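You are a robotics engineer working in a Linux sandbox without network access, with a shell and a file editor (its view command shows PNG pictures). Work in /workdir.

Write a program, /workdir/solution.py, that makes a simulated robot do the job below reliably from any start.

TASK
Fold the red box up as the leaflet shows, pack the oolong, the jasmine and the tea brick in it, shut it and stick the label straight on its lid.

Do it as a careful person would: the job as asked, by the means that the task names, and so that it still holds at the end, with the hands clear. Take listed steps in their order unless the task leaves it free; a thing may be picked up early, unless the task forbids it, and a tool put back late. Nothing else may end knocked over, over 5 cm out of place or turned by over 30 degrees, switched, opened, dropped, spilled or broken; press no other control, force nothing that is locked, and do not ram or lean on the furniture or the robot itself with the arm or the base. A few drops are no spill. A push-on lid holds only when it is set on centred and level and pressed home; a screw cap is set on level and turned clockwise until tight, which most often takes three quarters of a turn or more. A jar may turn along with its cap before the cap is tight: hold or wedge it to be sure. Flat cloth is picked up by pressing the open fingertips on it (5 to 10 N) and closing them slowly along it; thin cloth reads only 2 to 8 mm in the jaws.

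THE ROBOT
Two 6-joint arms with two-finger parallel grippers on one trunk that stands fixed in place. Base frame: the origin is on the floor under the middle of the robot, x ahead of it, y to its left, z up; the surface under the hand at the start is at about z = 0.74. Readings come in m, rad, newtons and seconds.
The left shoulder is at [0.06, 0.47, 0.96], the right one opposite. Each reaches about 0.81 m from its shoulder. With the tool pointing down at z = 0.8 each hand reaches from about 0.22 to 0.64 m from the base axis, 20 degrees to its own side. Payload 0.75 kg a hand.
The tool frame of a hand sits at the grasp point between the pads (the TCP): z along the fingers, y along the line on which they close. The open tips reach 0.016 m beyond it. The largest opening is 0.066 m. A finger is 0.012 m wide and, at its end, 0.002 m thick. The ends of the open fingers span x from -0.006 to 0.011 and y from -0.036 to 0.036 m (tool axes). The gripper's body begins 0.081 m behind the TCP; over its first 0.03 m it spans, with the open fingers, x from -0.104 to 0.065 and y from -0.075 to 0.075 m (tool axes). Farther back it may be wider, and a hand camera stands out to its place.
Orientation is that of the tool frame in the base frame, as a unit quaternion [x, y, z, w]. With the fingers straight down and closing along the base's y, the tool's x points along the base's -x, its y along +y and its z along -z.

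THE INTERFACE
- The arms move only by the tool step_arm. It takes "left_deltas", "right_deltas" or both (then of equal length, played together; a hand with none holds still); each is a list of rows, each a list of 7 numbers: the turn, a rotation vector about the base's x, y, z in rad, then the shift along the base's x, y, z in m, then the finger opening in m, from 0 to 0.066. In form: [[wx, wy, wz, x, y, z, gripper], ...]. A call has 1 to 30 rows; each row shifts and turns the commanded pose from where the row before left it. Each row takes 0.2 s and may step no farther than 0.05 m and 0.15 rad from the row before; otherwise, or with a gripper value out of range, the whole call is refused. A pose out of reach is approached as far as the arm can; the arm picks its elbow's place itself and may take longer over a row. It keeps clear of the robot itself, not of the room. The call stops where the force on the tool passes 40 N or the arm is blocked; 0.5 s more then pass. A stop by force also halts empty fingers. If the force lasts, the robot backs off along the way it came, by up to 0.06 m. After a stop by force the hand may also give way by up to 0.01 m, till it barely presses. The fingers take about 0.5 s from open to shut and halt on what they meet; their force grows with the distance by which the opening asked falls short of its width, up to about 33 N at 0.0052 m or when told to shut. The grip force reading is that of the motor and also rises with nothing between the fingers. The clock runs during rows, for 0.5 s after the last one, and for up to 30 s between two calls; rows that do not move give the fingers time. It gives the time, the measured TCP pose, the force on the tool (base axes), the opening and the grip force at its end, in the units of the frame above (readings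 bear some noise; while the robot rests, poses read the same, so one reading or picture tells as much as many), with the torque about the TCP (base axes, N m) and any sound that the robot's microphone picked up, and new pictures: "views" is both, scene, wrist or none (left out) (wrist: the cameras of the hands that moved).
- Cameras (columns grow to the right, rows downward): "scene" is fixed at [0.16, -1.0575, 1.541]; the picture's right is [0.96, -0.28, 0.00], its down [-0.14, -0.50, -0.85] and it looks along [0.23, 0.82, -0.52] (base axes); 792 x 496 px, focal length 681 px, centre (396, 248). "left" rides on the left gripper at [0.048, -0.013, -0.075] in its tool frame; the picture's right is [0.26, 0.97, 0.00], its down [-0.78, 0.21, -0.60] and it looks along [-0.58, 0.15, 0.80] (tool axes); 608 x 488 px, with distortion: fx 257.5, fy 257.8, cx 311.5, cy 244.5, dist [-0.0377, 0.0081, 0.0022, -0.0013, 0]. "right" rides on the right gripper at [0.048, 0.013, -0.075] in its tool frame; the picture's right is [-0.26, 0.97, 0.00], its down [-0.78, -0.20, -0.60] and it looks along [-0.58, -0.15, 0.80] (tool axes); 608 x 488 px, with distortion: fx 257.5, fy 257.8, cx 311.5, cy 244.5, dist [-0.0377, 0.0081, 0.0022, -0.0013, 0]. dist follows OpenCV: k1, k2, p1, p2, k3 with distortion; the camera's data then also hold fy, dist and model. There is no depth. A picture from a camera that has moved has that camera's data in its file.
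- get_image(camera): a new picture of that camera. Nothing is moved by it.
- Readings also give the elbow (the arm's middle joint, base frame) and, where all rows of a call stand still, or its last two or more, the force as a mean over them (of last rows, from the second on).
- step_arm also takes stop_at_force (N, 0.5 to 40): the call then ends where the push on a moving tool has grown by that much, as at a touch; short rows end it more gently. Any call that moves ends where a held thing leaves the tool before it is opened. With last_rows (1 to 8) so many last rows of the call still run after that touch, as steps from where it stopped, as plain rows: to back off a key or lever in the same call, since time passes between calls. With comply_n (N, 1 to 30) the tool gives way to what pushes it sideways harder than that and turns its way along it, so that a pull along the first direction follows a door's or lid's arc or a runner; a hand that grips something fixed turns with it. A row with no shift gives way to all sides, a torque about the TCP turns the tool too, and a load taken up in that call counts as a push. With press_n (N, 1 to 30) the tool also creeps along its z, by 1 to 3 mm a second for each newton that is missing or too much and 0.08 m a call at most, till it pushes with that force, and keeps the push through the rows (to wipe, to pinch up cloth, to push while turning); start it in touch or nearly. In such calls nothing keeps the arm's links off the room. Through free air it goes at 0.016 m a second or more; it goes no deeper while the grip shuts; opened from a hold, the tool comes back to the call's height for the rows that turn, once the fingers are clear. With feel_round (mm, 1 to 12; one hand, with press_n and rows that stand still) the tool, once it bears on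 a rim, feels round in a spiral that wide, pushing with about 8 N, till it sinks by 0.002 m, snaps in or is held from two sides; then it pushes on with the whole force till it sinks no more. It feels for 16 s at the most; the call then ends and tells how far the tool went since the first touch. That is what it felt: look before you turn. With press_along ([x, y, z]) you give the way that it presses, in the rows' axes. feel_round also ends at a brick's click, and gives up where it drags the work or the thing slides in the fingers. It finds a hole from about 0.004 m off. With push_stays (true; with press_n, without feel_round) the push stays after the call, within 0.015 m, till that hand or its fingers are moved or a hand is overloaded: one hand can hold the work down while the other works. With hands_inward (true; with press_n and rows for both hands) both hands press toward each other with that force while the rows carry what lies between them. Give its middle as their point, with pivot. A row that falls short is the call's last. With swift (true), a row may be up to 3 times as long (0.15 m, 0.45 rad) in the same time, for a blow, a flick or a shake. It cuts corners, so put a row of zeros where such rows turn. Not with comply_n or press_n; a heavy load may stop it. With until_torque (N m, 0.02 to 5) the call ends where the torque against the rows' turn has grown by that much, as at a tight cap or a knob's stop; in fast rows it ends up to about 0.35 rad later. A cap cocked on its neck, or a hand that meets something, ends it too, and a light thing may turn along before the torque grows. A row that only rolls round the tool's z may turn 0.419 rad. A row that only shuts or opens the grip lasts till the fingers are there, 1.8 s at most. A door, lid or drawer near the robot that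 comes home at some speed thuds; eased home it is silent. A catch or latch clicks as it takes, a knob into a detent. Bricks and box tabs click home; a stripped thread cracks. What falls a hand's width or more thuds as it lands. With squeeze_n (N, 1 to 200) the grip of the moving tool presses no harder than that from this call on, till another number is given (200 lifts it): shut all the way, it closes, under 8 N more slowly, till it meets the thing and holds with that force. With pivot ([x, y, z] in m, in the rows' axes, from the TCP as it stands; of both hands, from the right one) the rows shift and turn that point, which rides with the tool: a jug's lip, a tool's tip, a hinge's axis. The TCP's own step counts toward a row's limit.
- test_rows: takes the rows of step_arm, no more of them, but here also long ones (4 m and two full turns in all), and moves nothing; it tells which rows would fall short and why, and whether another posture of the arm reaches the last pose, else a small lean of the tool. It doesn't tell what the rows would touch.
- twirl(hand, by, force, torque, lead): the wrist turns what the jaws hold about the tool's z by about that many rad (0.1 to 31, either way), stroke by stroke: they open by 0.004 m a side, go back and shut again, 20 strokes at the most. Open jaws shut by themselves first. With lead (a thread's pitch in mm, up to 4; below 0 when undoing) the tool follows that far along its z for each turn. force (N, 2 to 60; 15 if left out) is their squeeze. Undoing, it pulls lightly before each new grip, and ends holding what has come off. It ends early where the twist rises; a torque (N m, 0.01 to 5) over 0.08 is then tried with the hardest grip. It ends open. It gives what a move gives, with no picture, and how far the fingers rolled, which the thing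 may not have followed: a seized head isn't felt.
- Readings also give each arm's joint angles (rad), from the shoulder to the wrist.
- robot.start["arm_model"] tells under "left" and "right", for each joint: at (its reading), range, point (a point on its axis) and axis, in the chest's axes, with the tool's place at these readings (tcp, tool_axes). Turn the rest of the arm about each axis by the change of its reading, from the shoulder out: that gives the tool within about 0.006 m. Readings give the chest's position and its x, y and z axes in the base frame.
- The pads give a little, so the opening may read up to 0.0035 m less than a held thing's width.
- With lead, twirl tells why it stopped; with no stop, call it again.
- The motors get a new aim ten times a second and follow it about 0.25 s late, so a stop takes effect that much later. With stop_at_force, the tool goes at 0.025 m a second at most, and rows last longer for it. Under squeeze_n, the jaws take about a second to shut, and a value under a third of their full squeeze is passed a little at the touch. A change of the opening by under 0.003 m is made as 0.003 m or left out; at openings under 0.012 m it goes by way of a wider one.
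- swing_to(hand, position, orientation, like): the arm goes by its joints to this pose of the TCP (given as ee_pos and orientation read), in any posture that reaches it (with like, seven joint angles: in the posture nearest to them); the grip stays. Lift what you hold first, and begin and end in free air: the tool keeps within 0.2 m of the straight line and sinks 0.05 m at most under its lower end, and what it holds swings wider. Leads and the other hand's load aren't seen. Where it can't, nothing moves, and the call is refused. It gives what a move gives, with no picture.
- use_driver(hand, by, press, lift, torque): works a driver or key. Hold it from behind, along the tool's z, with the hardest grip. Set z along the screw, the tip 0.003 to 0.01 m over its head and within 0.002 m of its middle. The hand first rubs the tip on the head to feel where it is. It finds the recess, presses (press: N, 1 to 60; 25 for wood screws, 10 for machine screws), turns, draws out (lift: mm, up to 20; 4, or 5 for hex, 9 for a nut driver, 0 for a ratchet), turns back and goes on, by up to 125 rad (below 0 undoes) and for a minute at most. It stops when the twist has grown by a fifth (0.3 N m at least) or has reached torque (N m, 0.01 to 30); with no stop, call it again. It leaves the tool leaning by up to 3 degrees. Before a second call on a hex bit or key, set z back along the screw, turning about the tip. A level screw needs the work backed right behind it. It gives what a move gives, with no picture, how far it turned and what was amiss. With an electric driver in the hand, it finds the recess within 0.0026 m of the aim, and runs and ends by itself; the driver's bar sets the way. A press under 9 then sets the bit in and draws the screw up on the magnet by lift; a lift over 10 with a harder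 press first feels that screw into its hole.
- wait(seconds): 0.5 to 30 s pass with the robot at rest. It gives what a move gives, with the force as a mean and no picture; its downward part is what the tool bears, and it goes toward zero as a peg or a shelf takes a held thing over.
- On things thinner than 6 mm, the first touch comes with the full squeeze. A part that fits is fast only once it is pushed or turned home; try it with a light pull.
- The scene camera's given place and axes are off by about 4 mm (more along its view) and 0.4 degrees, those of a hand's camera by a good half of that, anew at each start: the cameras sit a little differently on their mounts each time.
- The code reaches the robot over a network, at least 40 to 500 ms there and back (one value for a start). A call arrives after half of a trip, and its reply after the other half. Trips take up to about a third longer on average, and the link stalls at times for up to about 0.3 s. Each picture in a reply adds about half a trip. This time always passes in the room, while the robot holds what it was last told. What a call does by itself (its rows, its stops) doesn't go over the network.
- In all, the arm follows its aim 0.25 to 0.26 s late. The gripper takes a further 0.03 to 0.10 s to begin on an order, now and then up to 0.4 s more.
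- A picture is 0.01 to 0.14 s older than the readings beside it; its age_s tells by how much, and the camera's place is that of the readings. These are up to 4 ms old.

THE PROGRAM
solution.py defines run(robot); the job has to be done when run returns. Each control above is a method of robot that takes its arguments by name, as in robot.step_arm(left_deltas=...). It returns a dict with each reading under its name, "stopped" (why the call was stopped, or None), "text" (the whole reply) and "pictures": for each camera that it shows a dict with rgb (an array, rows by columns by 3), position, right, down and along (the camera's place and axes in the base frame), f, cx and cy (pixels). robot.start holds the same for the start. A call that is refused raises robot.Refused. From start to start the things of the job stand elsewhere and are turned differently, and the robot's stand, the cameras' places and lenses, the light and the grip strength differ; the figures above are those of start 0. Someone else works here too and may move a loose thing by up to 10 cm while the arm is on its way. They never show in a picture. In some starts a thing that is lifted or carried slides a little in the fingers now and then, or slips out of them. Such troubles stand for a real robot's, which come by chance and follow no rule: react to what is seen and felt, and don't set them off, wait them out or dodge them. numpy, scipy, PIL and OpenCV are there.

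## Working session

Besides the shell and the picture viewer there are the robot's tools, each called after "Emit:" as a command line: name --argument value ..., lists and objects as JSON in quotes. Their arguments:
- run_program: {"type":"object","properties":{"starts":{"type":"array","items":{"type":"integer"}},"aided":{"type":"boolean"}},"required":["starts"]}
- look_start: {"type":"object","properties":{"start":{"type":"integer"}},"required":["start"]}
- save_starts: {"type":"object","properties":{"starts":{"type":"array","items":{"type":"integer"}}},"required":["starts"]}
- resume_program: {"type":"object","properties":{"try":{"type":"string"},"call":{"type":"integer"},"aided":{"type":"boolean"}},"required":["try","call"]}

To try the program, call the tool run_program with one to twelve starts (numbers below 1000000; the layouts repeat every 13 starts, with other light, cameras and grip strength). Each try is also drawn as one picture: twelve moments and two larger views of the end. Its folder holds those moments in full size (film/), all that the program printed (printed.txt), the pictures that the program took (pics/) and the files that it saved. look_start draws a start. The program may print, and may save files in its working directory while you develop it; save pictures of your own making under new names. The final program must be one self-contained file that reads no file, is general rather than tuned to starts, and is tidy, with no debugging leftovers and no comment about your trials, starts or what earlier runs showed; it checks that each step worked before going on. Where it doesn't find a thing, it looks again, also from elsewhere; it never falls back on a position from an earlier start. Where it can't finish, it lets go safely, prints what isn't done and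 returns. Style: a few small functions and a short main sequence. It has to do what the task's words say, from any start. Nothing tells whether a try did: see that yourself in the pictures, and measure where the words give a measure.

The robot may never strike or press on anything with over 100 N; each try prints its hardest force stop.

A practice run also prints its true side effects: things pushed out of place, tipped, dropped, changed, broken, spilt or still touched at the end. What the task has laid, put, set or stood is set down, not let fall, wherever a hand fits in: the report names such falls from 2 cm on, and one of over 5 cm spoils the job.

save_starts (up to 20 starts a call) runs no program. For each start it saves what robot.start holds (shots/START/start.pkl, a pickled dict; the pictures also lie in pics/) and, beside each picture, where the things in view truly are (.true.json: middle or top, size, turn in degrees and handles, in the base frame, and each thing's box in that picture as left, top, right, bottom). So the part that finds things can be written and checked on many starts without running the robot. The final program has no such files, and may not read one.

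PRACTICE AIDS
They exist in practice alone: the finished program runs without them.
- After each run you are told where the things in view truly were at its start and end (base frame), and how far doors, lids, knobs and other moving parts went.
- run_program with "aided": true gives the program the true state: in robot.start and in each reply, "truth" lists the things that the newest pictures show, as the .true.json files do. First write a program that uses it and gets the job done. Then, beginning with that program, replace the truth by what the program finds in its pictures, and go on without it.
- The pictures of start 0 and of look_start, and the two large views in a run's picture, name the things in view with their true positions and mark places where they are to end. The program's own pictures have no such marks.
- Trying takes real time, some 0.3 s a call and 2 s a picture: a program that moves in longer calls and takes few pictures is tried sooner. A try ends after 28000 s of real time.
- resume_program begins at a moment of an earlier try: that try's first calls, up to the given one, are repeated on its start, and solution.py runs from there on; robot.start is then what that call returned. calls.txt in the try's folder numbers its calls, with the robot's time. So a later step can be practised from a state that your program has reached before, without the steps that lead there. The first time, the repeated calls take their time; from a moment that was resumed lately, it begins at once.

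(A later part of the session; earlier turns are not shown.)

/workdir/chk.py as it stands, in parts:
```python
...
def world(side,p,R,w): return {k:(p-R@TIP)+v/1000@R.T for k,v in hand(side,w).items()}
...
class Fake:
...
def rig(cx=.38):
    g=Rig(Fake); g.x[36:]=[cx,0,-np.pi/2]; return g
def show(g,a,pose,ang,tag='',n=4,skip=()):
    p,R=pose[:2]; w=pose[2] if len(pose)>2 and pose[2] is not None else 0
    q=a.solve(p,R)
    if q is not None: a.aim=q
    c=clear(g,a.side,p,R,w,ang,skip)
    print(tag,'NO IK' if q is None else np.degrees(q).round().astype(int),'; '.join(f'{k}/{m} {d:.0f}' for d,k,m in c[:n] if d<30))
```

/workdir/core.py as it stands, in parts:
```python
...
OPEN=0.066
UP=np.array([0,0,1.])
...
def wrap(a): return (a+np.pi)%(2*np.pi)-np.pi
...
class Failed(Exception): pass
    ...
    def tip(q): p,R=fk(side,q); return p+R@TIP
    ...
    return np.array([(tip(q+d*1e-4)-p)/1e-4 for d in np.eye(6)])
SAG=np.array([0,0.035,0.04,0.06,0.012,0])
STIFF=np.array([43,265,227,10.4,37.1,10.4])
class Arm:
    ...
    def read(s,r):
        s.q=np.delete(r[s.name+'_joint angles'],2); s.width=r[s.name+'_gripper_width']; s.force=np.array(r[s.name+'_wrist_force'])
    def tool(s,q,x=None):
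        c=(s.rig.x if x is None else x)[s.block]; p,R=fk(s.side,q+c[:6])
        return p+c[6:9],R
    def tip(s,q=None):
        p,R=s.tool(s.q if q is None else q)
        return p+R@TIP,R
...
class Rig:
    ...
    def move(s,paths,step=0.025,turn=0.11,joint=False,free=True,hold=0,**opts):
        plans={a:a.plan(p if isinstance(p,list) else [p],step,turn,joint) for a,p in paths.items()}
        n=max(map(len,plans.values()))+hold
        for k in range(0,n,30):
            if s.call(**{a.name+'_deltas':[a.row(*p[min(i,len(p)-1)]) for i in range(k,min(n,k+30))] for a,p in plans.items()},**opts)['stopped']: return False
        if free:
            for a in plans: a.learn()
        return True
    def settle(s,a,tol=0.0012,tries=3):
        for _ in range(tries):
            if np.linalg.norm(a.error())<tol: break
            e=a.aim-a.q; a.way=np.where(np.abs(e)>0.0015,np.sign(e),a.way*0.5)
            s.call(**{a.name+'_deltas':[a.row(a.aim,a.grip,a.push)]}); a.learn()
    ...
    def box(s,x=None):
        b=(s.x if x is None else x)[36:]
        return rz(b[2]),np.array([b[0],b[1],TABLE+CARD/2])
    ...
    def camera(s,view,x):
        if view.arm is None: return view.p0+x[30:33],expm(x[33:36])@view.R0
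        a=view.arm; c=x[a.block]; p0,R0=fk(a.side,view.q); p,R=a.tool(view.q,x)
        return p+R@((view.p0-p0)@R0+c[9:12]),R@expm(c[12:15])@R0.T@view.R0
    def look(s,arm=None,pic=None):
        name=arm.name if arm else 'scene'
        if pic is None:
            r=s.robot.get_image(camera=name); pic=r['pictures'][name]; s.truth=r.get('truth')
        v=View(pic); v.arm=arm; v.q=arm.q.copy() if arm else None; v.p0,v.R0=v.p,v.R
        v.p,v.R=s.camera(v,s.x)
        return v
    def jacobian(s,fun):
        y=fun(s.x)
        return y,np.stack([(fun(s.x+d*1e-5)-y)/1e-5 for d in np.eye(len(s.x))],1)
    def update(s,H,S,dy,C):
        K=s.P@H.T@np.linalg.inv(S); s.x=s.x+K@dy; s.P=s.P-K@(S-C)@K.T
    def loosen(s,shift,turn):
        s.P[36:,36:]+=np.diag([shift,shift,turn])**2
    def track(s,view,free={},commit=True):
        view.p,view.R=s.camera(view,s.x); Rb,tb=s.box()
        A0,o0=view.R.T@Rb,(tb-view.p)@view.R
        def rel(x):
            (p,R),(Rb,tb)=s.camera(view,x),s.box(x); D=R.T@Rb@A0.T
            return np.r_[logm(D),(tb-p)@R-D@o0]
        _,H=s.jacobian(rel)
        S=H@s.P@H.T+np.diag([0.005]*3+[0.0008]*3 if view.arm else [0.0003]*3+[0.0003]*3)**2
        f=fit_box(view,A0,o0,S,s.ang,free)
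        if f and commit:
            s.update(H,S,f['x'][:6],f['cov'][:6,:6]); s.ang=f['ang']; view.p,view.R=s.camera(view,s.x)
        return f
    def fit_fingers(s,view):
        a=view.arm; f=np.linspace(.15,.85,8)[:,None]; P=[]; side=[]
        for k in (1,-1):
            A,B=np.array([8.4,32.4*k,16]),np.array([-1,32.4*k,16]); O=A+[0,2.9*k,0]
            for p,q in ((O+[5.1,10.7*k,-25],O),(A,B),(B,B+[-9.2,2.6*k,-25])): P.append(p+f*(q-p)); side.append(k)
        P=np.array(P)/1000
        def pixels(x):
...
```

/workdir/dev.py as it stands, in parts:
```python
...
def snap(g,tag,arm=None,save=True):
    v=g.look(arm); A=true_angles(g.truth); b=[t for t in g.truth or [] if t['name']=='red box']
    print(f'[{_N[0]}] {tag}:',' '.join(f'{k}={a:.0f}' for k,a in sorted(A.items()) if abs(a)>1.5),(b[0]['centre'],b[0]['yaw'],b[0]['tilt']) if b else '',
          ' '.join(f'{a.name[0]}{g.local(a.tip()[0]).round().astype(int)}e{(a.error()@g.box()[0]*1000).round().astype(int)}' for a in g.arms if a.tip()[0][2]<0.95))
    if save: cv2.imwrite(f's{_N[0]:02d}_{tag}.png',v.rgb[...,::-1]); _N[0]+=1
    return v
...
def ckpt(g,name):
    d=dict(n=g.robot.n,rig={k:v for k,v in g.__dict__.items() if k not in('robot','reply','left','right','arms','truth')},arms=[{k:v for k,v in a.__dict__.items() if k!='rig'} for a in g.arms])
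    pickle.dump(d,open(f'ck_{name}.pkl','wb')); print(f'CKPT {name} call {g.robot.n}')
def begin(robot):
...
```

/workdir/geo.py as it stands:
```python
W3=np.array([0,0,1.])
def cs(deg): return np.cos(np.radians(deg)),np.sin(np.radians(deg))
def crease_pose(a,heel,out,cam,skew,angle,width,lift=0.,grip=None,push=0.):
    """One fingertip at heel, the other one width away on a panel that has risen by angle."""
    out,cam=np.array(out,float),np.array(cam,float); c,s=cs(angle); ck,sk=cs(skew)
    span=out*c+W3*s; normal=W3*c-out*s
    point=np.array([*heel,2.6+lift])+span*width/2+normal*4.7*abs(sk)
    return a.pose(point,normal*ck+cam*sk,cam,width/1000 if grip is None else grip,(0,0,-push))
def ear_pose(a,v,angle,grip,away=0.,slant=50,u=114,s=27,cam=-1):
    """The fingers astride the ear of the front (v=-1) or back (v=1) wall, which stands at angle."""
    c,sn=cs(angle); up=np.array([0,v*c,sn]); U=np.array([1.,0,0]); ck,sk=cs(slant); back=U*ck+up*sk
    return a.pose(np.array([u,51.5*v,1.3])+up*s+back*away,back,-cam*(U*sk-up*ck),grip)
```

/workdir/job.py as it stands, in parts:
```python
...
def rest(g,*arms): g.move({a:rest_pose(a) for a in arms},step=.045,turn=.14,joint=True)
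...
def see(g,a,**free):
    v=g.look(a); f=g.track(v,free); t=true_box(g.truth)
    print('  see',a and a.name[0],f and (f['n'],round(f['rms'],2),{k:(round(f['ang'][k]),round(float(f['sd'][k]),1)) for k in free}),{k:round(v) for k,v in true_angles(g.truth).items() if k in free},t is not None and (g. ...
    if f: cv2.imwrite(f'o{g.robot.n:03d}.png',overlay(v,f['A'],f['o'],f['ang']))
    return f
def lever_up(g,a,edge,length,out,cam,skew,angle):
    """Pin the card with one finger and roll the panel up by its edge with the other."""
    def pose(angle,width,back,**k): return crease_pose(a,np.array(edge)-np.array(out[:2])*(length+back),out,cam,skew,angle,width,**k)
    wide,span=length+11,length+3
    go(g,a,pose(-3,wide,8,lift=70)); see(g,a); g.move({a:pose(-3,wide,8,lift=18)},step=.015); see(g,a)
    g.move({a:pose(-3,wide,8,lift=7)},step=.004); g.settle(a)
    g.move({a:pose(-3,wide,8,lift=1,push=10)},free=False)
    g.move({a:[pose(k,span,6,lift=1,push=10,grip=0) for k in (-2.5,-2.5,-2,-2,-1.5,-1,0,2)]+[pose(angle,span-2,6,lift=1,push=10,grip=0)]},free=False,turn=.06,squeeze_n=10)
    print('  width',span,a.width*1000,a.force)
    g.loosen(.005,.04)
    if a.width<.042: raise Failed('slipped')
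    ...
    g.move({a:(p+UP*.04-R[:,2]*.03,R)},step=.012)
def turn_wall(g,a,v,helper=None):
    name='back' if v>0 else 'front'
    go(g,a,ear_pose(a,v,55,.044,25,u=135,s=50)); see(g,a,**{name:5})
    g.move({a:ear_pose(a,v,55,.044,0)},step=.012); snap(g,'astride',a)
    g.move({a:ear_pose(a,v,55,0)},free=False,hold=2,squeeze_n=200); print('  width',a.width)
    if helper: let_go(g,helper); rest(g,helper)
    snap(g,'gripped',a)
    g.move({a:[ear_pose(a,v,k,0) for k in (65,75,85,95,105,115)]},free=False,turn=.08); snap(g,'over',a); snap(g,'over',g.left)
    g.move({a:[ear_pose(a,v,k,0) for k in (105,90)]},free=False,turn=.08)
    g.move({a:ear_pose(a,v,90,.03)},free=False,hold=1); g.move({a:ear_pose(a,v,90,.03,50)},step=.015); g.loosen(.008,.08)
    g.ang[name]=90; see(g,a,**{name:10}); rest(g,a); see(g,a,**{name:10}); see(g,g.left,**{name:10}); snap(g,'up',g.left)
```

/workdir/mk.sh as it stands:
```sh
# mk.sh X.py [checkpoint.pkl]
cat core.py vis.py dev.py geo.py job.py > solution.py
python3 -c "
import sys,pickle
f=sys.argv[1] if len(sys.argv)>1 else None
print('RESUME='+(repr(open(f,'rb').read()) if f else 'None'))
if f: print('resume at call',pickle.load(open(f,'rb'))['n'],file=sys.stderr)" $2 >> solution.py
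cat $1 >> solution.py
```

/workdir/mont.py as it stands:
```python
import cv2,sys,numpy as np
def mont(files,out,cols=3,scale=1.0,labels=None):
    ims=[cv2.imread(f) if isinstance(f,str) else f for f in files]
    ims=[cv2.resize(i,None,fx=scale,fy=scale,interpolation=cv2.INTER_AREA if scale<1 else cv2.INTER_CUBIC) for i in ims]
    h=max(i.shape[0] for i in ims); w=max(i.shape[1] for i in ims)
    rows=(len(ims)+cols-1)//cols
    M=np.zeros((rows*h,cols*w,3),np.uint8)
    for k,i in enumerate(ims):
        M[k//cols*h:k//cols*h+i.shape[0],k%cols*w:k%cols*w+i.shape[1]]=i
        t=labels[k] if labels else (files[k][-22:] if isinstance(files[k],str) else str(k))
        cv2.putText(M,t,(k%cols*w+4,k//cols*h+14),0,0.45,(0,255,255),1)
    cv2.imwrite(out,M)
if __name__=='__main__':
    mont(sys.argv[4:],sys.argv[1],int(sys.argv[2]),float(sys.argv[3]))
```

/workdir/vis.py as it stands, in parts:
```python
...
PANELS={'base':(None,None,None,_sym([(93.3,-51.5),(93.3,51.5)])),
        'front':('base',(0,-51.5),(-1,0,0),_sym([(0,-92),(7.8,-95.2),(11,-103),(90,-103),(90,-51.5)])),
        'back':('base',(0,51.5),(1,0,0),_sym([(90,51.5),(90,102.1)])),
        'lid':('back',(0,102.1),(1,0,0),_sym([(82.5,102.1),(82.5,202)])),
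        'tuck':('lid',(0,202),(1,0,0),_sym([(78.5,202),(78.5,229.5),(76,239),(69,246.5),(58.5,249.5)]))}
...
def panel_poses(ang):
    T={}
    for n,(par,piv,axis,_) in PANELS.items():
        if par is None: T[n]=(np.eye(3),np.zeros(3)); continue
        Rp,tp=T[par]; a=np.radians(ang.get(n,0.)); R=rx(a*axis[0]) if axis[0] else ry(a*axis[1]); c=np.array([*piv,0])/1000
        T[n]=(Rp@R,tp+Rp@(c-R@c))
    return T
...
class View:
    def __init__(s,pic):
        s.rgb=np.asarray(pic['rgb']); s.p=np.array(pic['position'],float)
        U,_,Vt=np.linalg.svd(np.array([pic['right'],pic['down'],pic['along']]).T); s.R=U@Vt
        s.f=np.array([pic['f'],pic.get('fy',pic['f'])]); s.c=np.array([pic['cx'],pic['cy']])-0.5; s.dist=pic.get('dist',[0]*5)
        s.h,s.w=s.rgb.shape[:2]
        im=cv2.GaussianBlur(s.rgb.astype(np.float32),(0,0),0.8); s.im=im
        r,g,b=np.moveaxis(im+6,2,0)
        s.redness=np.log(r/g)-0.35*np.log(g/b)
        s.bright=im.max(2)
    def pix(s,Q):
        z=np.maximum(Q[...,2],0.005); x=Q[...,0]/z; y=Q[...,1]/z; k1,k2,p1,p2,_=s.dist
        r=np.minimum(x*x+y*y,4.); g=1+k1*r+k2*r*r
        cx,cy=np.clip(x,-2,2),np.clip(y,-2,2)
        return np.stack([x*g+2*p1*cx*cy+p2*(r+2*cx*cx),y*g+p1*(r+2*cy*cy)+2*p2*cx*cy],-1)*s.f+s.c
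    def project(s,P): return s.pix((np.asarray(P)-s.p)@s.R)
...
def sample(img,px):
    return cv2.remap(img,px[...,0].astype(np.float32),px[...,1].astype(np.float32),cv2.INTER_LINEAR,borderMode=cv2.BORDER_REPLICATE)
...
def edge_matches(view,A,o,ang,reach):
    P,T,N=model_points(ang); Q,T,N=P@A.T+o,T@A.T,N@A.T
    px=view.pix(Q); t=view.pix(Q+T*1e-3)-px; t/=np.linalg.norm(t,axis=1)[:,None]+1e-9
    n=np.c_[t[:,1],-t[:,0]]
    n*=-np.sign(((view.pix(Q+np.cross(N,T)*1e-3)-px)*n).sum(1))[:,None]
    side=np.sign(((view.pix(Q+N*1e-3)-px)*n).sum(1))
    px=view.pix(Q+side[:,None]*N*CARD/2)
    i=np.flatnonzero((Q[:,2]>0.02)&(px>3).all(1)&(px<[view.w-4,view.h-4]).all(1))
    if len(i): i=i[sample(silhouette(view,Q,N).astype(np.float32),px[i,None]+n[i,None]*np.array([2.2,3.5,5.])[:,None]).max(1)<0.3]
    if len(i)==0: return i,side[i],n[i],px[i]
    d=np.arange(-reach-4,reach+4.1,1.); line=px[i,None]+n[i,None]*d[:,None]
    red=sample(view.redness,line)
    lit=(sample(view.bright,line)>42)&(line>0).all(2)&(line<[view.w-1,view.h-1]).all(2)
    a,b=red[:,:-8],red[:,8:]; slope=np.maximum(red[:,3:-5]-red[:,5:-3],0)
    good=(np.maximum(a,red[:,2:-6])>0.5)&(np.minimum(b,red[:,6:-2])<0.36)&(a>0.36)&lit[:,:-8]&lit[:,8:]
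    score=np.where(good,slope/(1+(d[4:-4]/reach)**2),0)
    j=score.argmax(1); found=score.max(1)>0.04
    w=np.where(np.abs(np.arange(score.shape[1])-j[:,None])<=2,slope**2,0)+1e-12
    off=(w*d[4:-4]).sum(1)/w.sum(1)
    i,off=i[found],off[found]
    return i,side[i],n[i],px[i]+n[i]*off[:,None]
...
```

Emit:
resume_program --try "013_start7" --call 46 --aided true

```text
start 7: the program ran to its end; ended at 126 s after 17 calls; force stops 0; side effects: gift box left dust is still touched; gift box left back ear is still touched; gift box left side is still touched; picture: runs/016_start7/film.png
truly, at the start (base frame, m): red box middle [0.358, -0.025, 0.741], turned -88.0 degrees; oolong middle [0.382, 0.275, 0.758], turned -54.0 degrees; red box inside top [0.362, -0.025, 0.743], turned -88.0 degrees; jasmine middle [0.301, 0.354, 0.758], turned 36.0 degrees; tea brick middle [0.54, 0.345, 0.751], turned 130.0 degrees; label middle [0.579, -0.317, 0.815], turned -82.0 degrees; red box front wall middle [0.281, -0.029, 0.741], turned to 0.0 degrees (shut 90.0, open 0.0); red box right outer wall middle [0.363, -0.144, 0.741], turned to -0.0 degrees (shut 90.0, open 0.0); red box right front ear middle [0.287, -0.141, 0.741], turned to -0.0 degrees (shut 90.0, open 0.0); red box back wall middle [0.435, -0.022, 0.741], turned to -0.0 degrees (shut 90.0, open 0.0); red box right wall top middle [0.364, -0.173, 0.741], turned to -0.0 degrees (shut 90.0, open 0.0); red box right back ear middle [0.438, -0.134, 0.741], turned to 0.0 degrees (shut 90.0, open 0.0); red box right inner wall middle [0.365, -0.201, 0.741], turned to 0.0 degrees (shut 90.0, open 0.0); red box left outer wall middle [0.353, 0.094, 0.741], turned to -0.0 degrees (shut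 90.0, open 0.0); red box left front ear middle [0.278, 0.084, 0.741], turned to -0.0 degrees (shut 90.0, open 0.0); red box lid middle [0.51, -0.019, 0.741], turned to -0.0 degrees (shut 90.0, open 0.0)
truly, at the end (base frame, m): red box middle [0.236, 0.058, 0.932], turned -74.0 degrees; oolong middle [0.382, 0.275, 0.758], turned -54.0 degrees; red box inside top [0.24, 0.06, 0.933], turned -74.0 degrees; jasmine middle [0.301, 0.354, 0.758], turned 36.0 degrees; tea brick middle [0.54, 0.345, 0.751], turned 130.0 degrees; label middle [0.579, -0.317, 0.815], turned -82.0 degrees; red box left back ear middle [0.279, 0.182, 0.898], turned to -2.5 degrees (shut 90.0, open 0.0); red box left lid wing middle [0.355, 0.196, 0.91], turned to 0.1 degrees (shut 90.0, open 0.0); red box left outer wall middle [0.205, 0.164, 0.888], turned to -3.9 degrees (shut 90.0, open 0.0); red box back wall middle [0.309, 0.082, 0.939], turned to -0.1 degrees (shut 90.0, open 0.0); red box left wall top middle [0.198, 0.189, 0.876], turned to 0.3 degrees (shut 90.0, open 0.0); red box left inner wall middle [0.19, 0.216, 0.871], turned to 17.5 degrees (shut 90.0, open 0.0); red box lid middle [0.381, 0.105, 0.945], turned to 0.0 degrees (shut 90.0, open 0.0); red box left front ear middle [0.135, 0.135, 0.885], turned to 0.2 degrees (shut 90.0, open 0.0); red box tuck flap middle [0.448, 0.128, 0.952], turned to -0.0 degrees (shut 90.0, open 0.0); red box right inner wall middle [0.28, -0.096, 1.001], turned to 18.2 degrees (shut 90.0, open 0.0)
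truly, parts that move: red box front wall turns from 90 (shut) to 0 (open) degrees: 0 at the start, 0 to 0.2 on the way, 0.2 at the end; red box right outer wall turns from 90 (shut) to 0 (open) degrees: -0 at the start, -0 to -0 on the way, 0 at the end; red box right front ear turns from 90 (shut) to 0 (open) degrees: -0 at the start, -0 to -0 on the way, 0 at the end; red box back wall turns from 90 (shut) to 0 (open) degrees: -0 at the start, -0.1 to 2 on the way, -0.1 at the end; red box right wall top turns from 90 (shut) to 0 (open) degrees: -0 at the start, -0 to 0.3 on the way, 0.3 at the end; red box right back ear turns from 90 (shut) to 0 (open) degrees: 0 at the start, 0 to 0.1 on the way, 0.1 at the end; red box right inner wall turns from 90 (shut) to 0 (open) degrees: 0 at the start, 0 to 18.2 on the way, 18.2 at the end; red box left outer wall turns from 90 (shut) to 0 (open) degrees: -0 at the start, -3.9 to 0.4 on the way, -3.9 at the end
  see l (183, 0.67, {}) {} [0.8 0.8 8.4]
  see l (168, 0.7, {}) {} [0.3 0.9 7.5]
    55 l F[-1.9 -4.7 13.6] T[-5.7 10.1  3. ] w59.4 g0.2 p[-102.2   74.5    3.1] e[-2.2  0.8  1.1] r[ 0.4  0.3 -0.3]
    56 l F[9.7 9.7 4. ] T[-36.6  17.9   0. ] w44.6 g9.4 p[-103.    73.1    3.4] e[-3.   1.4 -1.1] r[0.1 0.4 0.2]
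[0] r: back=2 innerL=18 innerR=18 ([0.359, -0.028, 0.742], -88.0, 0) l[-103   73    3]e[-3  1 -1] r[215 -66 159]e[0 3 9]
STOPPED stopped in row 3 (left hand): the held thing left the tool; the commanded pose is now the measured one
    58 l F[1.4 0.1 0.8] T[-3.2 -9.9  4. ] w23.1 g0.5 p[-101.4   66.6    6.5] e[0. 0. 0.] r[0. 0. 0.]
[1] r: innerL=18 innerR=18 ([0.366, -0.029, 0.742], -88.0, 0) l[-101   67    7]e[0 0 0] r[214 -66 159]e[0 3 9]
[2] end: bearL=-2 innerL=18 innerR=18 outerL=-4 ([0.236, 0.058, 0.932], -74.0, 22) l[-207  -65  166]e[ 8  5 16] r[215 -66 159]e[0 3 9]
```

```bash
cd /workdir && python3 mont.py v/a.png 3 0.75 runs/016_start7/s0[012]*.png
```

```text
(no output)
```

View /workdir/v/a.png

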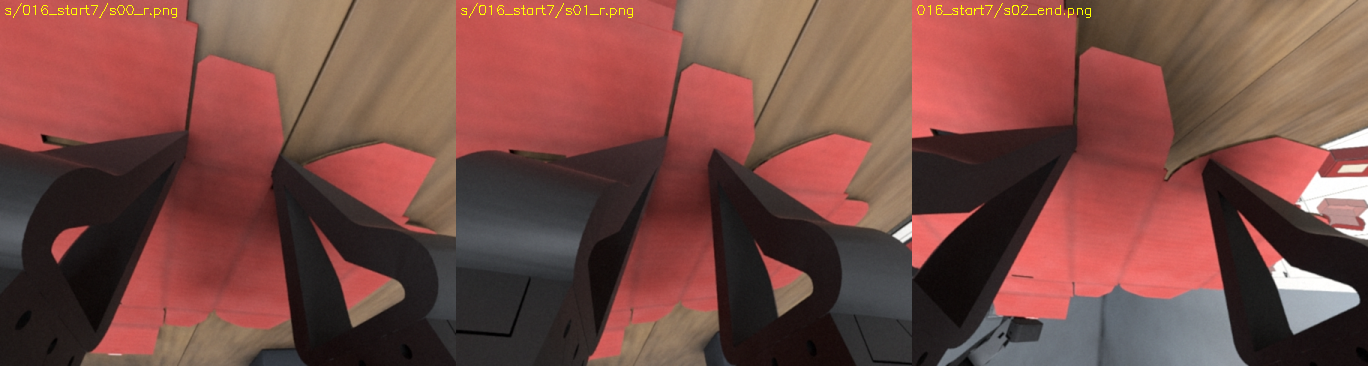

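```bash
cd /workdir && python3 - <<'EOF'
s=open('job.py').read()
a=s.index("def lever_up"); b=s.index("def turn_wall")
s=s[:a]+'''def lever_up(g,arms,edge,span,out,cam,skew,angle):
    """Pin the card with one finger and roll the panel up by its edge with the other."""
    heel=np.array(edge)-np.array(out[:2])*span
    def pose(angle,width,**k): return {a:crease_pose(a,heel,out,cam,skew,angle,width,**k) for a in arms}
    wide=span+4
    g.move(pose(-3,wide,lift=70),step=.045,turn=.14,joint=True)
    for a in arms: see(g,a)
    g.move(pose(-3,wide,lift=18),step=.015)
    for a in arms: see(g,a)
    g.move(pose(-3,wide,lift=7),step=.004)
    for a in arms: g.settle(a)
    g.move(pose(-3,wide,lift=1,push=11),free=False)
    way=[pose(k,span,lift=1,push=11,grip=0) for k in (-3,-3,-2.5,-2.5,-2,-2,-1.5,-1,0,2)]+[pose(angle,span-3,lift=1,push=11,grip=0)]
    ok=g.move({a:[w[a] for w in way] for a in arms},free=False,turn=.08,squeeze_n=6)
    print('  width',span,[(a.width,a.force) for a in arms])
    g.loosen(.005,.04)
    return ok
def let_go(g,*arms):
    now={a:a.tip(a.aim) for a in arms}
    g.move({a:(p+UP*.004,R,min(OPEN,a.width+.008)) for a,(p,R) in now.items()},free=False,hold=1,squeeze_n=200)
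    g.move({a:(p+UP*.04-R[:,2]*.03,R) for a,(p,R) in now.items()},step=.012)
'''+s[b:]
open('job.py','w').write(s)
EOF
cat > t.py <<'EOF'
exec(open('chk.py').read()); exec(open('geo.py').read())
from scipy.spatial import cKDTree
g=rig(.36); L,R=g.arms
def gap(pl,pr):
    A=np.vstack(list(world(1,*pl[:3]).values())); B=np.vstack(list(world(-1,*pr[:3]).values())); return cKDTree(A).query(B)[0].min()*1000
for v in (-1,1):
  for A in (-3,30,52):
    P=[crease_pose(a,(99,43*v),(0,v,0),(1,0,0),12,A,58) for a in g.arms]
    show(g,R,P[1],{'front':A if v<0 else 32,'back':A if v>0 else 0,'innerR':18},f'{v} {A} gap {gap(*P):.0f}')
EOF
python3 t.py
cat > e.py <<'EOF'
def run(robot):
    g=begin(robot); L,R=g.arms
    for v,name in ((-1,'front'),(1,'back')):
        lever_up(g,g.arms,(99,101*v),57.5,(0,v,0),(1,0,0),12,52); snap(g,name,R); snap(g,name,L); let_go(g,L,R); g.ang[name]=30; rest(g,L,R); see(g,R,**{name:12}); see(g,L,**{name:5})
    ckpt(g,'creased')
EOF
sh mk.sh e.py runs/013_start7/ck_sides.pkl
```

```text
-1 -3 gap 29 [ 57  31 110   9  28 -41] f+/table 10; f+/fearR 11; f-/table 14; f+/front 14
-1 30 gap 29 [ 44  43  89  32  66 -61] f-/table 9; f+/fearR 16; f-/fearR 18; f+/front 19
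-1 52 gap 29 [ 39  56  70  40  91 -59] f-/table 4; f+/fearR 18; f-/fearR 19; f+/front 21
1 -3 gap 29 [ 41  46  78  14  51 -58] f-/table 10; f-/bearR 11; f-/wingR 14; f+/table 14
1 30 gap 29 [ 52  36 103 -51  19   4] f+/table 9; f-/bearR 16; f-/wingR 17; f+/bearR 18
1 52 gap 29 [  60   39  112 -109   36   64] f+/table 4; rail/fearR 14; rail/front 15; f-/bearR 18resume at call 46
```

Emit:
resume_program --try "013_start7" --call 46 --aided true

```text
start 7: the program ran to its end; ended at 155 s after 43 calls; force stops 1, the hardest at 40 N; side effects: none; picture: runs/017_start7/film.png
truly, at the start (base frame, m): red box middle [0.358, -0.025, 0.741], turned -88.0 degrees; oolong middle [0.382, 0.275, 0.758], turned -54.0 degrees; red box inside top [0.362, -0.025, 0.743], turned -88.0 degrees; jasmine middle [0.301, 0.354, 0.758], turned 36.0 degrees; tea brick middle [0.54, 0.345, 0.751], turned 130.0 degrees; label middle [0.579, -0.317, 0.815], turned -82.0 degrees; red box front wall middle [0.281, -0.029, 0.741], turned to 0.0 degrees (shut 90.0, open 0.0); red box right outer wall middle [0.363, -0.144, 0.741], turned to -0.0 degrees (shut 90.0, open 0.0); red box right front ear middle [0.287, -0.141, 0.741], turned to -0.0 degrees (shut 90.0, open 0.0); red box back wall middle [0.435, -0.022, 0.741], turned to -0.0 degrees (shut 90.0, open 0.0); red box right wall top middle [0.364, -0.173, 0.741], turned to -0.0 degrees (shut 90.0, open 0.0); red box right back ear middle [0.438, -0.134, 0.741], turned to 0.0 degrees (shut 90.0, open 0.0); red box right inner wall middle [0.365, -0.201, 0.741], turned to 0.0 degrees (shut 90.0, open 0.0); red box left outer wall middle [0.353, 0.094, 0.741], turned to -0.0 degrees (shut 90.0, open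 0.0); red box left front ear middle [0.278, 0.084, 0.741], turned to -0.0 degrees (shut 90.0, open 0.0); red box lid middle [0.51, -0.019, 0.741], turned to -0.0 degrees (shut 90.0, open 0.0)
truly, at the end (base frame, m): red box middle [0.39, 0.013, 0.742], turned -82.0 degrees; oolong middle [0.382, 0.275, 0.758], turned -54.0 degrees; red box inside top [0.394, 0.014, 0.743], turned -82.0 degrees; jasmine middle [0.301, 0.354, 0.758], turned 36.0 degrees; tea brick middle [0.54, 0.345, 0.751], turned 130.0 degrees; label middle [0.579, -0.317, 0.815], turned -82.0 degrees; red box left front ear middle [0.3, 0.114, 0.745], turned to -0.8 degrees (shut 90.0, open 0.0); red box left inner wall middle [0.366, 0.186, 0.749], turned to 16.7 degrees (shut 90.0, open 0.0); red box left wall top middle [0.37, 0.16, 0.742], turned to 0.4 degrees (shut 90.0, open 0.0); red box left outer wall middle [0.374, 0.131, 0.742], turned to 0.0 degrees (shut 90.0, open 0.0); red box right front ear middle [0.33, -0.108, 0.746], turned to 0.9 degrees (shut 90.0, open 0.0); red box right inner wall middle [0.413, -0.161, 0.747], turned to 12.9 degrees (shut 90.0, open 0.0); red box right wall top middle [0.409, -0.133, 0.742], turned to -1.3 degrees (shut 90.0, open 0.0); red box left back ear middle [0.45, 0.135, 0.742], turned to 0.1 degrees (shut 90.0, open 0.0); red box front wall middle [0.314, 0.003, 0.746], turned to 9.8 degrees (shut 90.0, open 0.0); red box right outer wall middle [0.405, -0.105, 0.742], turned to 0.1 degrees (shut 90.0, open 0.0)
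truly, parts that move: red box front wall turns from 90 (shut) to 0 (open) degrees: 0 at the start, 0 to 12.3 on the way, 9.8 at the end; red box right outer wall turns from 90 (shut) to 0 (open) degrees: -0 at the start, -0.4 to 7.3 on the way, 0.1 at the end; red box right front ear turns from 90 (shut) to 0 (open) degrees: -0 at the start, -0 to 0.9 on the way, 0.9 at the end; red box back wall turns from 90 (shut) to 0 (open) degrees: -0 at the start, -0.5 to 0.1 on the way, 0 at the end; red box right wall top turns from 90 (shut) to 0 (open) degrees: -0 at the start, -4.3 to 0.7 on the way, -1.3 at the end; red box right back ear turns from 90 (shut) to 0 (open) degrees: 0 at the start, 0 to 0.2 on the way, 0.2 at the end; red box right inner wall turns from 90 (shut) to 0 (open) degrees: 0 at the start, 0 to 18.9 on the way, 12.9 at the end; red box left outer wall turns from 90 (shut) to 0 (open) degrees: -0 at the start, -0.2 to 7.3 on the way, 0 at the end
  see l (201, 0.52, {}) {} [ 0.2 -0.1  5.7]
  see r (216, 0.49, {}) {} [0.4 0.2 6.3]
  see l (163, 0.54, {}) {} [0.2 0.1 5.8]
  see r (171, 0.53, {}) {} [0.3 0.3 6.1]
  width 57.5 [(0.0268, array([-5.9, -6.1, 14.3])), (0.027, array([-4.7,  7.1, 14.3]))]
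[0] front: front=12 innerL=18 innerR=18 ([0.361, -0.027, 0.741], -89.0, 0) l[-105  -54   14]e[ -6   5 -12] r[102 -55  16]e[  3   5 -10]
[1] front: front=12 innerL=18 innerR=18 ([0.358, -0.027, 0.742], -89.0, 0) l[-105  -54   14]e[ -6   5 -12] r[102 -55  16]e[  3   5 -10]
STOPPED stopped in row 14 (left hand): the force on the tool passed its limit at 40 N (the readings are from after the stop); the commanded pose is now the measured one
  see r None {'front': 12} [ -38.7  -46.7 -151. ]
  see l None {'front': 12} [ -40.7  -46.7 -133.6]
  see l None {} [ -40.7  -46.7 -133.6]
  see r None {} [ -40.7  -46.7 -133.6]
  see l None {} [ -40.7  -46.7 -133.6]
  see r None {} [ -40.7  -46.7 -133.6]
  width 57.5 [(0.0, array([ 2.4, -2.7,  4. ])), (0.0, array([2.8, 3.3, 5.3]))]
[2] back: innerR=12 topR=-2 ([0.39, 0.013, 0.742], -82.0, 0) l[-111   47    6]e[-12 -12 -20] r[109  46   7]e[ 10 -13 -19]
[3] back: innerR=12 topR=-2 ([0.39, 0.013, 0.742], -82.0, 0) l[-111   47    6]e[-12 -12 -20] r[109  46   7]e[ 10 -13 -19]
  see r (29, 1.49, {'back': (28, 1.5)}) {} [ -27.4  -40.1 -136.2]
  see l (13, 1.56, {'back': (28, 4.2)}) {} [ -27.6  -41.  -140.3]
CKPT creased call 89
```

```bash
cd /workdir && python3 mont.py v/a.png 2 0.8 runs/017_start7/s0[01]*.png
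```

```text
(no output)
```

View /workdir/v/a.png

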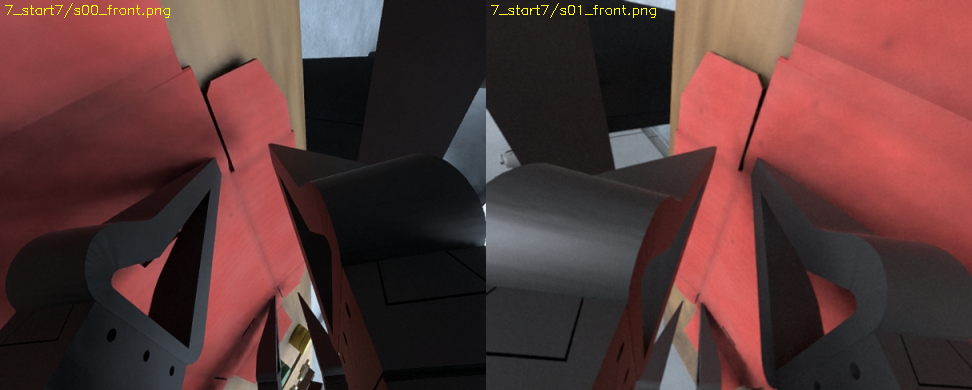

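```bash
cd /workdir && python3 - <<'EOF'
s=open('job.py').read()
a=s.index("def lever_up"); b=s.index("def let_go")
s=s[:a]+'''def lever_up(g,arms,name,edge,span,out,cam,skew,angle,squeeze=9):
    """Pin the card with one finger and roll the panel up by its edge with the other."""
    heel=np.array(edge)-np.array(out[:2])*span
    def pose(angle,width,**k): return {a:crease_pose(a,heel,out,cam,skew,angle,width,**k) for a in arms}
    def path(way,**k): return g.move({a:[w[a] for w in way] for a in arms},**k)
    wide=span+4; tight=(span-11)/1000
    g.move(pose(-3,wide,lift=60),step=.045,turn=.14,joint=True)
    for a in arms: see(g,a,**{name:3})
    g.move(pose(-3,wide,lift=20),step=.015)
    for a in arms: see(g,a)
    g.move(pose(-3,wide,lift=7),step=.004)
    for a in arms: g.settle(a)
    g.move(pose(-3,wide,lift=1,push=11),free=False)
    path([pose(k,span,lift=1,push=11,grip=tight) for k in (-3,-3,-2.5,-2.5,-2,-2,-1.5,-1,0,2)],free=False,squeeze_n=6); w=[a.width for a in arms]
    path([pose(angle,span-3,lift=1,push=11,grip=tight)],free=False,turn=.06,squeeze_n=squeeze)
    print('  width',span,w,[(a.width,a.force) for a in arms]); snap(g,name,arms[-1])
    path([pose(angle,wide,lift=2),pose(angle,wide,lift=6),pose(angle,wide,lift=30)],free=False,step=.012,squeeze_n=200)
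    g.move(pose(-3,wide,lift=60),step=.02,turn=.14)
    g.loosen(.005,.04); g.ang[name]=g.ang.get(name,0)+angle-30
    for a in arms: see(g,a,**{name:15})
'''+s[b:]
open('job.py','w').write(s)
EOF
cat > e.py <<'EOF'
def run(robot):
    g=begin(robot); L,R=g.arms
    for v,name in ((-1,'front'),(1,'back')):
        lever_up(g,g.arms,name,(102,101*v),57.5,(0,v,0),(1,0,0),12,50)
        if g.ang[name]<25: lever_up(g,g.arms,name,(104,100*v),57.5,(0,v,0),(1,0,0),12,45)
    rest(g,L,R); see(g,L,front=3,back=3); see(g,R,front=3,back=3)
    ckpt(g,'creased')
EOF
sh mk.sh e.py runs/013_start7/ck_sides.pkl
```

```text
resume at call 46
```

Emit:
resume_program --try "013_start7" --call 46 --aided true

```text
start 7: the program ran to its end; ended at 184 s after 64 calls; force stops 0; side effects: none; picture: runs/018_start7/film.png
truly, at the start (base frame, m): red box middle [0.358, -0.025, 0.741], turned -88.0 degrees; oolong middle [0.382, 0.275, 0.758], turned -54.0 degrees; red box inside top [0.362, -0.025, 0.743], turned -88.0 degrees; jasmine middle [0.301, 0.354, 0.758], turned 36.0 degrees; tea brick middle [0.54, 0.345, 0.751], turned 130.0 degrees; label middle [0.579, -0.317, 0.815], turned -82.0 degrees; red box front wall middle [0.281, -0.029, 0.741], turned to 0.0 degrees (shut 90.0, open 0.0); red box right outer wall middle [0.363, -0.144, 0.741], turned to -0.0 degrees (shut 90.0, open 0.0); red box right front ear middle [0.287, -0.141, 0.741], turned to -0.0 degrees (shut 90.0, open 0.0); red box back wall middle [0.435, -0.022, 0.741], turned to -0.0 degrees (shut 90.0, open 0.0); red box right wall top middle [0.364, -0.173, 0.741], turned to -0.0 degrees (shut 90.0, open 0.0); red box right back ear middle [0.438, -0.134, 0.741], turned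 to 0.0 degrees (shut 90.0, open 0.0); red box right inner wall middle [0.365, -0.201, 0.741], turned to 0.0 degrees (shut 90.0, open 0.0); red box left outer wall middle [0.353, 0.094, 0.741], turned to -0.0 degrees (shut 90.0, open 0.0); red box left front ear middle [0.278, 0.084, 0.741], turned to -0.0 degrees (shut 90.0, open 0.0); red box lid middle [0.51, -0.019, 0.741], turned to -0.0 degrees (shut 90.0, open 0.0)
truly, at the end (base frame, m): red box middle [0.407, -0.024, 0.742], turned -92.0 degrees; oolong middle [0.382, 0.275, 0.758], turned -54.0 degrees; red box inside top [0.411, -0.024, 0.743], turned -92.0 degrees; jasmine middle [0.301, 0.354, 0.758], turned 36.0 degrees; tea brick middle [0.54, 0.345, 0.751], turned 130.0 degrees; label middle [0.579, -0.317, 0.815], turned -82.0 degrees; red box left front ear middle [0.337, 0.091, 0.749], turned to -1.3 degrees (shut 90.0, open 0.0); red box right inner wall middle [0.4, -0.199, 0.749], turned to 17.6 degrees (shut 90.0, open 0.0); red box right front ear middle [0.328, -0.133, 0.749], turned to -0.9 degrees (shut 90.0, open 0.0); red box left inner wall middle [0.413, 0.151, 0.75], turned to 17.3 degrees (shut 90.0, open 0.0); red box right wall top middle [0.401, -0.172, 0.742], turned to 0.1 degrees (shut 90.0, open 0.0); red box left wall top middle [0.412, 0.124, 0.742], turned to 0.1 degrees (shut 90.0, open 0.0); red box right outer wall middle [0.402, -0.143, 0.742], turned to -0.0 degrees (shut 90.0, open 0.0); red box left outer wall middle [0.411, 0.095, 0.742], turned to 0.4 degrees (shut 90.0, open 0.0); red box front wall middle [0.332, -0.021, 0.75], turned to 19.7 degrees (shut 90.0, open 0.0); red box right back ear middle [0.478, -0.139, 0.742], turned to 0.6 degrees (shut 90.0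, open 0.0)
truly, parts that move: red box front wall turns from 90 (shut) to 0 (open) degrees: 0 at the start, 0 to 47.8 on the way, 19.7 at the end; red box right outer wall turns from 90 (shut) to 0 (open) degrees: -0 at the start, -0.9 to 10.9 on the way, -0 at the end; red box right front ear turns from 90 (shut) to 0 (open) degrees: -0 at the start, -1 to 12.5 on the way, -0.9 at the end; red box back wall turns from 90 (shut) to 0 (open) degrees: -0 at the start, -0 to -0 on the way, -0 at the end; red box right wall top turns from 90 (shut) to 0 (open) degrees: -0 at the start, -0 to 0.6 on the way, 0.1 at the end; red box right back ear turns from 90 (shut) to 0 (open) degrees: 0 at the start, -0.1 to 0.6 on the way, 0.6 at the end; red box right inner wall turns from 90 (shut) to 0 (open) degrees: 0 at the start, 0 to 18.2 on the way, 17.6 at the end; red box left outer wall turns from 90 (shut) to 0 (open) degrees: -0 at the start, -1.1 to 11.3 on the way, 0.4 at the end
  see l (199, 0.52, {'front': (1, 1.4)}) {'front': 0} [ 0.2 -0.1  5.8]
  see r (210, 0.48, {'front': (1, 1.3)}) {'front': 0} [0.3 0.1 6.3]
  see l (166, 0.51, {}) {} [0.2 0.1 5.9]
  see r (179, 0.54, {}) {} [0.2 0.3 6.1]
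  width 57.5 [0.0518, 0.0532] [(0.0441, array([-13.4,   1.6,  20.4])), (0.0492, array([-14.5,  -0.9,  22.9]))]
[0] front: fearR=12 front=48 innerL=18 innerR=18 ([0.365, -0.028, 0.741], -89.0, 0) l[-106  -59   20]e[-4  1 -5] r[106 -60  23]e[ 4  0 -2]
  see l (45, 1.0, {'front': (41, 4.0)}) {'front': 21} [14.1  0.   6.7]
  see r (43, 1.13, {'front': (42, 2.8)}) {'front': 21} [14.3  0.1  7.1]
  see l None {} [-141.7   -1.9  -10.3]
  see r None {} [-141.7   -1.9  -10.3]
  see l (9, 1.14, {}) {} [-140.6   -6.5   24.2]
  see r (2, 1.87, {}) {} [-71.6  -8.5  76.6]
  width 57.5 [0.0467, 0.0463] [(0.0454, array([ 3.7, -2.4, 15.9])), (0.0452, array([ 2.1,  0.8, 17.3]))]
[1] back: innerL=18 innerR=18 ([0.426, -0.02, 0.741], -93.0, 0) l[-107   59   21]e[-5 -1 -4] r[103  57  22]e[ 1 -3 -3]
  see l (7, 1.73, {'back': (21, 4.3)}) {} [-56.7  -6.3  53.1]
  see r None {} [-56.7  -6.3  53.1]
  see l (9, 1.46, {'back': (21, 2.3)}) {} [-56.7  -5.8  52.5]
  see r (5, 1.53, {'back': (21, 0.7)}) {} [-56.6  -5.7  51.7]
  see l (3, 1.85, {}) {} [-56.4  -5.4  49.1]
  see r None {} [-56.4  -5.4  49.1]
  width 57.5 [0.0465, 0.0454] [(0.0455, array([-2.7,  3.8, 19.7])), (0.0445, array([-2.7, -3. , 19.4]))]
[2] back: innerL=17 innerR=18 ([0.41, -0.021, 0.741], -93.0, 0) l[-109   58   21]e[-5 -3 -3] r[107  59  22]e[ 3 -2 -2]
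  see l (19, 0.94, {'back': (35, 1.1)}) {} [-42.2  -0.8  49.1]
  see r (15, 0.83, {'back': (36, 0.9)}) {} [-41.8  -0.9  50.7]
  see l (26, 0.87, {'front': (42, 3.0), 'back': (36, 2.7)}) {'front': 20} [-41.8  -0.8  50.5]
  see r (27, 1.14, {'front': (42, 3.0), 'back': (36, 0.9)}) {'front': 20} [-41.7  -0.7  50. ]
CKPT creased call 110
```

```bash
cd /workdir
cat >> vis.py <<'EOF'
def _corners(poly,step=20.):
    P=np.array(poly,float)
    return np.vstack([np.linspace(a,b,int(np.linalg.norm(b-a)/step)+1,endpoint=False) for a,b in zip(P,np.roll(P,-1,0))])/1000
CORNERS={n:_corners(p[3]) for n,p in PANELS.items()}
def cover(view,A,o,poses):
    """The box as this view would show it, at a quarter of the picture's size."""
    m=np.zeros(view.kind.shape,np.uint8)
    Q=np.vstack([CORNERS[n]@R[:,:2].T+t for n,(R,t) in poses.items()])@A.T+o
    px=np.clip((view.pix(Q)-1.5)*2,-1e5,1e5).astype(np.int32); k=0
    for C in CORNERS.values():
        a=px[k:k+len(C)][Q[k:k+len(C),2]>0.01]; k+=len(C)
        if len(a)>2: cv2.fillPoly(m,[a],1,shift=3)
    return m
EOF
python3 - <<'EOF'
s=open('vis.py').read()
s=s.replace("""        s.bright=im.max(2)
""","""        s.bright=im.max(2); s.hidden=np.zeros((s.h,s.w),np.uint8)
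    def classify(s):
        kind=np.where(s.redness>0.43,1.,np.where(s.bright>70,-1.,0.))*(s.bright>42)*(s.hidden==0)
        s.kind=cv2.resize(kind.astype(np.float32),(s.w//4,s.h//4),interpolation=cv2.INTER_AREA)
""")
s=s.replace("lit=(sample(view.bright,line)>42)&","lit=(sample(view.bright,line)>42)&(sample(view.hidden,line)==0)&")
open('vis.py','w').write(s)
s=open('core.py').read()
s=s.replace("""        v.p,v.R=s.camera(v,s.x)
        return v
""","""        v.p,v.R=s.camera(v,s.x)
        if arm:
            p,R=arm.tool(v.q)
            for k in (1,-1):
                for part in FINGER:
                    hull=cv2.convexHull(v.project(p+((part+[0,arm.width/2,0])*[1,k,1])@R.T).astype(np.int32))
                    cv2.fillConvexPoly(v.hidden,hull,1)
        v.classify()
        return v
    def match(s,views,box,ang):
        \"\"\"How much of the red in the views a box in this place and fold accounts for.\"\"\"
        poses=panel_poses(ang); R,t=s.box(np.r_[s.x[:36],box])
        return np.mean([(v.kind*cover(v,v.R.T@R,(t-v.p)@v.R,poses)).sum()/max((v.kind>0).sum(),200) for v in views])
    def search(s,views,box,free,reach):
        names=list(free); x=np.r_[box,[s.ang.get(n,0.) for n in names]]; x0=x.copy(); spread=np.array([free[n] for n in names],float)
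        def score(x): return s.match(views,x[:3],{**s.ang,**dict(zip(names,x[3:]))})-0.002*np.sum(((x-x0)[3:]/spread)**2)
        step=np.r_[reach,reach,reach/0.12,spread]; best=score(x)
        while step[0]>0.0008:
            start=x
            for d in np.diag(step):
                for y in (x+d,x-d):
                    c=score(y)
                    if c>best: x,best=y,c; break
            if x is start: step/=2
            elif (c:=score(2*x-start))>best: x,best=2*x-start,c
        return best,x[:3],dict(zip(names,x[3:]))
""")
s=s.replace("SAG=np.array","""def _slab(*rows): return np.array([(x,y,z) for z,x0,x1,y0,y1 in rows for x in (x0,x1) for y in (y0,y1)])/1000
FINGER=[_slab((17,-2,9.5,-1,4),(-9,-11,14.5,1,15)),_slab((-9,-11,14.5,1,15),(-45,-20,21,3,34),(-66,-20,21,3,36))]
SAG=np.array""")
open('core.py','w').write(s)
EOF
cat > t.py <<'EOF'
exec(open('chk.py').read()); import json,glob
g=rig(); out=[]
for f,w in (('runs/017_start7/s00_front.png',.027),('runs/016_start7/s02_end.png',.066),('runs/010_start7/s00_side.png',.0486),('runs/010_start7/s03_back.png',0.)):
    a=g.right if ('s00' in f) else g.left
    d=pickle.load(open('runs/009_start7/ck_cal.pkl','rb')); g.x=d['rig']['x']
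    st=pickle.load(open('shots/7/start.pkl','rb')); a.read(st); a.width=w
    pic=dict(st['pictures'][a.name]); pic['rgb']=cv2.imread(f)[...,::-1]
    v=g.look(a,pic); im=v.rgb[...,::-1].copy()
    cv2.drawContours(im,cv2.findContours(v.hidden,cv2.RETR_LIST,cv2.CHAIN_APPROX_NONE)[0],-1,(0,255,0),1); out.append(cv2.resize(im,None,fx=.55,fy=.55,interpolation=cv2.INTER_AREA))
cv2.imwrite('v/a.png',np.hstack(out))
for k in range(13):
    st=pickle.load(open(f'shots/{k}/start.pkl','rb')); Fake.start=st; g=Rig(Fake)
    T=[t for f in glob.glob(f'shots/{k}/pics/*.true.json') for t in json.load(open(f))['things'] if t['name']=='red box'][0]
    t0=time.time(); V=[g.look(a,st['pictures'][a.name if a else 'scene']) for a in (None,g.left,g.right)]
    res=sorted((g.search(V,[.42,0,y],{},.04) for y in np.radians(np.arange(0,360,45))),key=lambda r:-r[0])
    b=res[0][1]; print(k,[round(r[0],2) for r in res],(b[:2]-T['centre'][:2])*1000,round(np.degrees(wrap(b[2]-np.radians(T['yaw']))),1),[round(g.match([v],b,{}),2) for v in V],round(time.time()-t0,1))
EOF
python3 t.py | sed 's/np.float[0-9]*//g'
```

```text
0 [(0.8), (0.8), (0.8), (0.68), (0.68), (0.67), (0.67), (0.67)] [ 7.7 -0.5] -0.1 [(0.72), (0.8), (0.89)] 0.6
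1 [(0.77), (0.77), (0.77), (0.66), (0.66), (0.66), (0.66), (0.66)] [ 7.  -3.3] -0.0 [(0.75), (0.68), (0.88)] 0.6
2 [(0.71), (0.71), (0.71), (0.61), (0.61), (0.6), (0.6), (0.42)] [ 13.5 -11.5] 2.5 [(0.54), (0.85), (0.75)] 0.6
3 [(0.7), (0.7), (0.7), (0.63), (0.63), (0.63), (0.6), (0.6)] [  6. -12.] 0.2 [(0.44), (0.85), (0.81)] 0.6
4 [(0.79), (0.79), (0.71), (0.71), (0.69), (0.69), (0.69), (0.52)] [ 8.8 -3. ] -0.8 [(0.75), (0.86), (0.75)] 0.6
5 [(0.78), (0.77), (0.69), (0.69), (0.68), (0.68), (0.68), (0.68)] [4.7 8.5] 0.4 [(0.81), (0.7), (0.82)] 0.6
6 [(0.83), (0.83), (0.83), (0.74), (0.73), (0.73), (0.73), (0.73)] [ 1.5 17.5] -1.0 [(0.8), (0.82), (0.87)] 0.6
7 [(0.73), (0.73), (0.73), (0.65), (0.64), (0.64), (0.62), (0.62)] [-9.2 -6.2] 3.0 [(0.47), (0.83), (0.91)] 0.6
8 [(0.68), (0.68), (0.63), (0.63), (0.62), (0.62), (0.62), (0.62)] [-0.5  1.8] -1.5 [(0.58), (0.63), (0.85)] 0.6
9 [(0.88), (0.88), (0.87), (0.79), (0.79), (0.78), (0.78), (0.65)] [0.3 1. ] -1.2 [(0.81), (0.93), (0.89)] 0.6
10 [(0.73), (0.73), (0.73), (0.66), (0.66), (0.65), (0.64), (0.64)] [-2.  1.] -0.0 [(0.41), (0.9), (0.88)] 0.6
11 [(0.86), (0.86), (0.79), (0.79), (0.79), (0.76), (0.76), (0.76)] [0.  3.3] 2.3 [(0.81), (0.9), (0.88)] 0.6
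12 [(0.8), (0.8), (0.69), (0.69), (0.69), (0.68), (0.67), (0.67)] [6.3 8. ] 2.6 [(0.65), (0.88), (0.87)] 0.6
```

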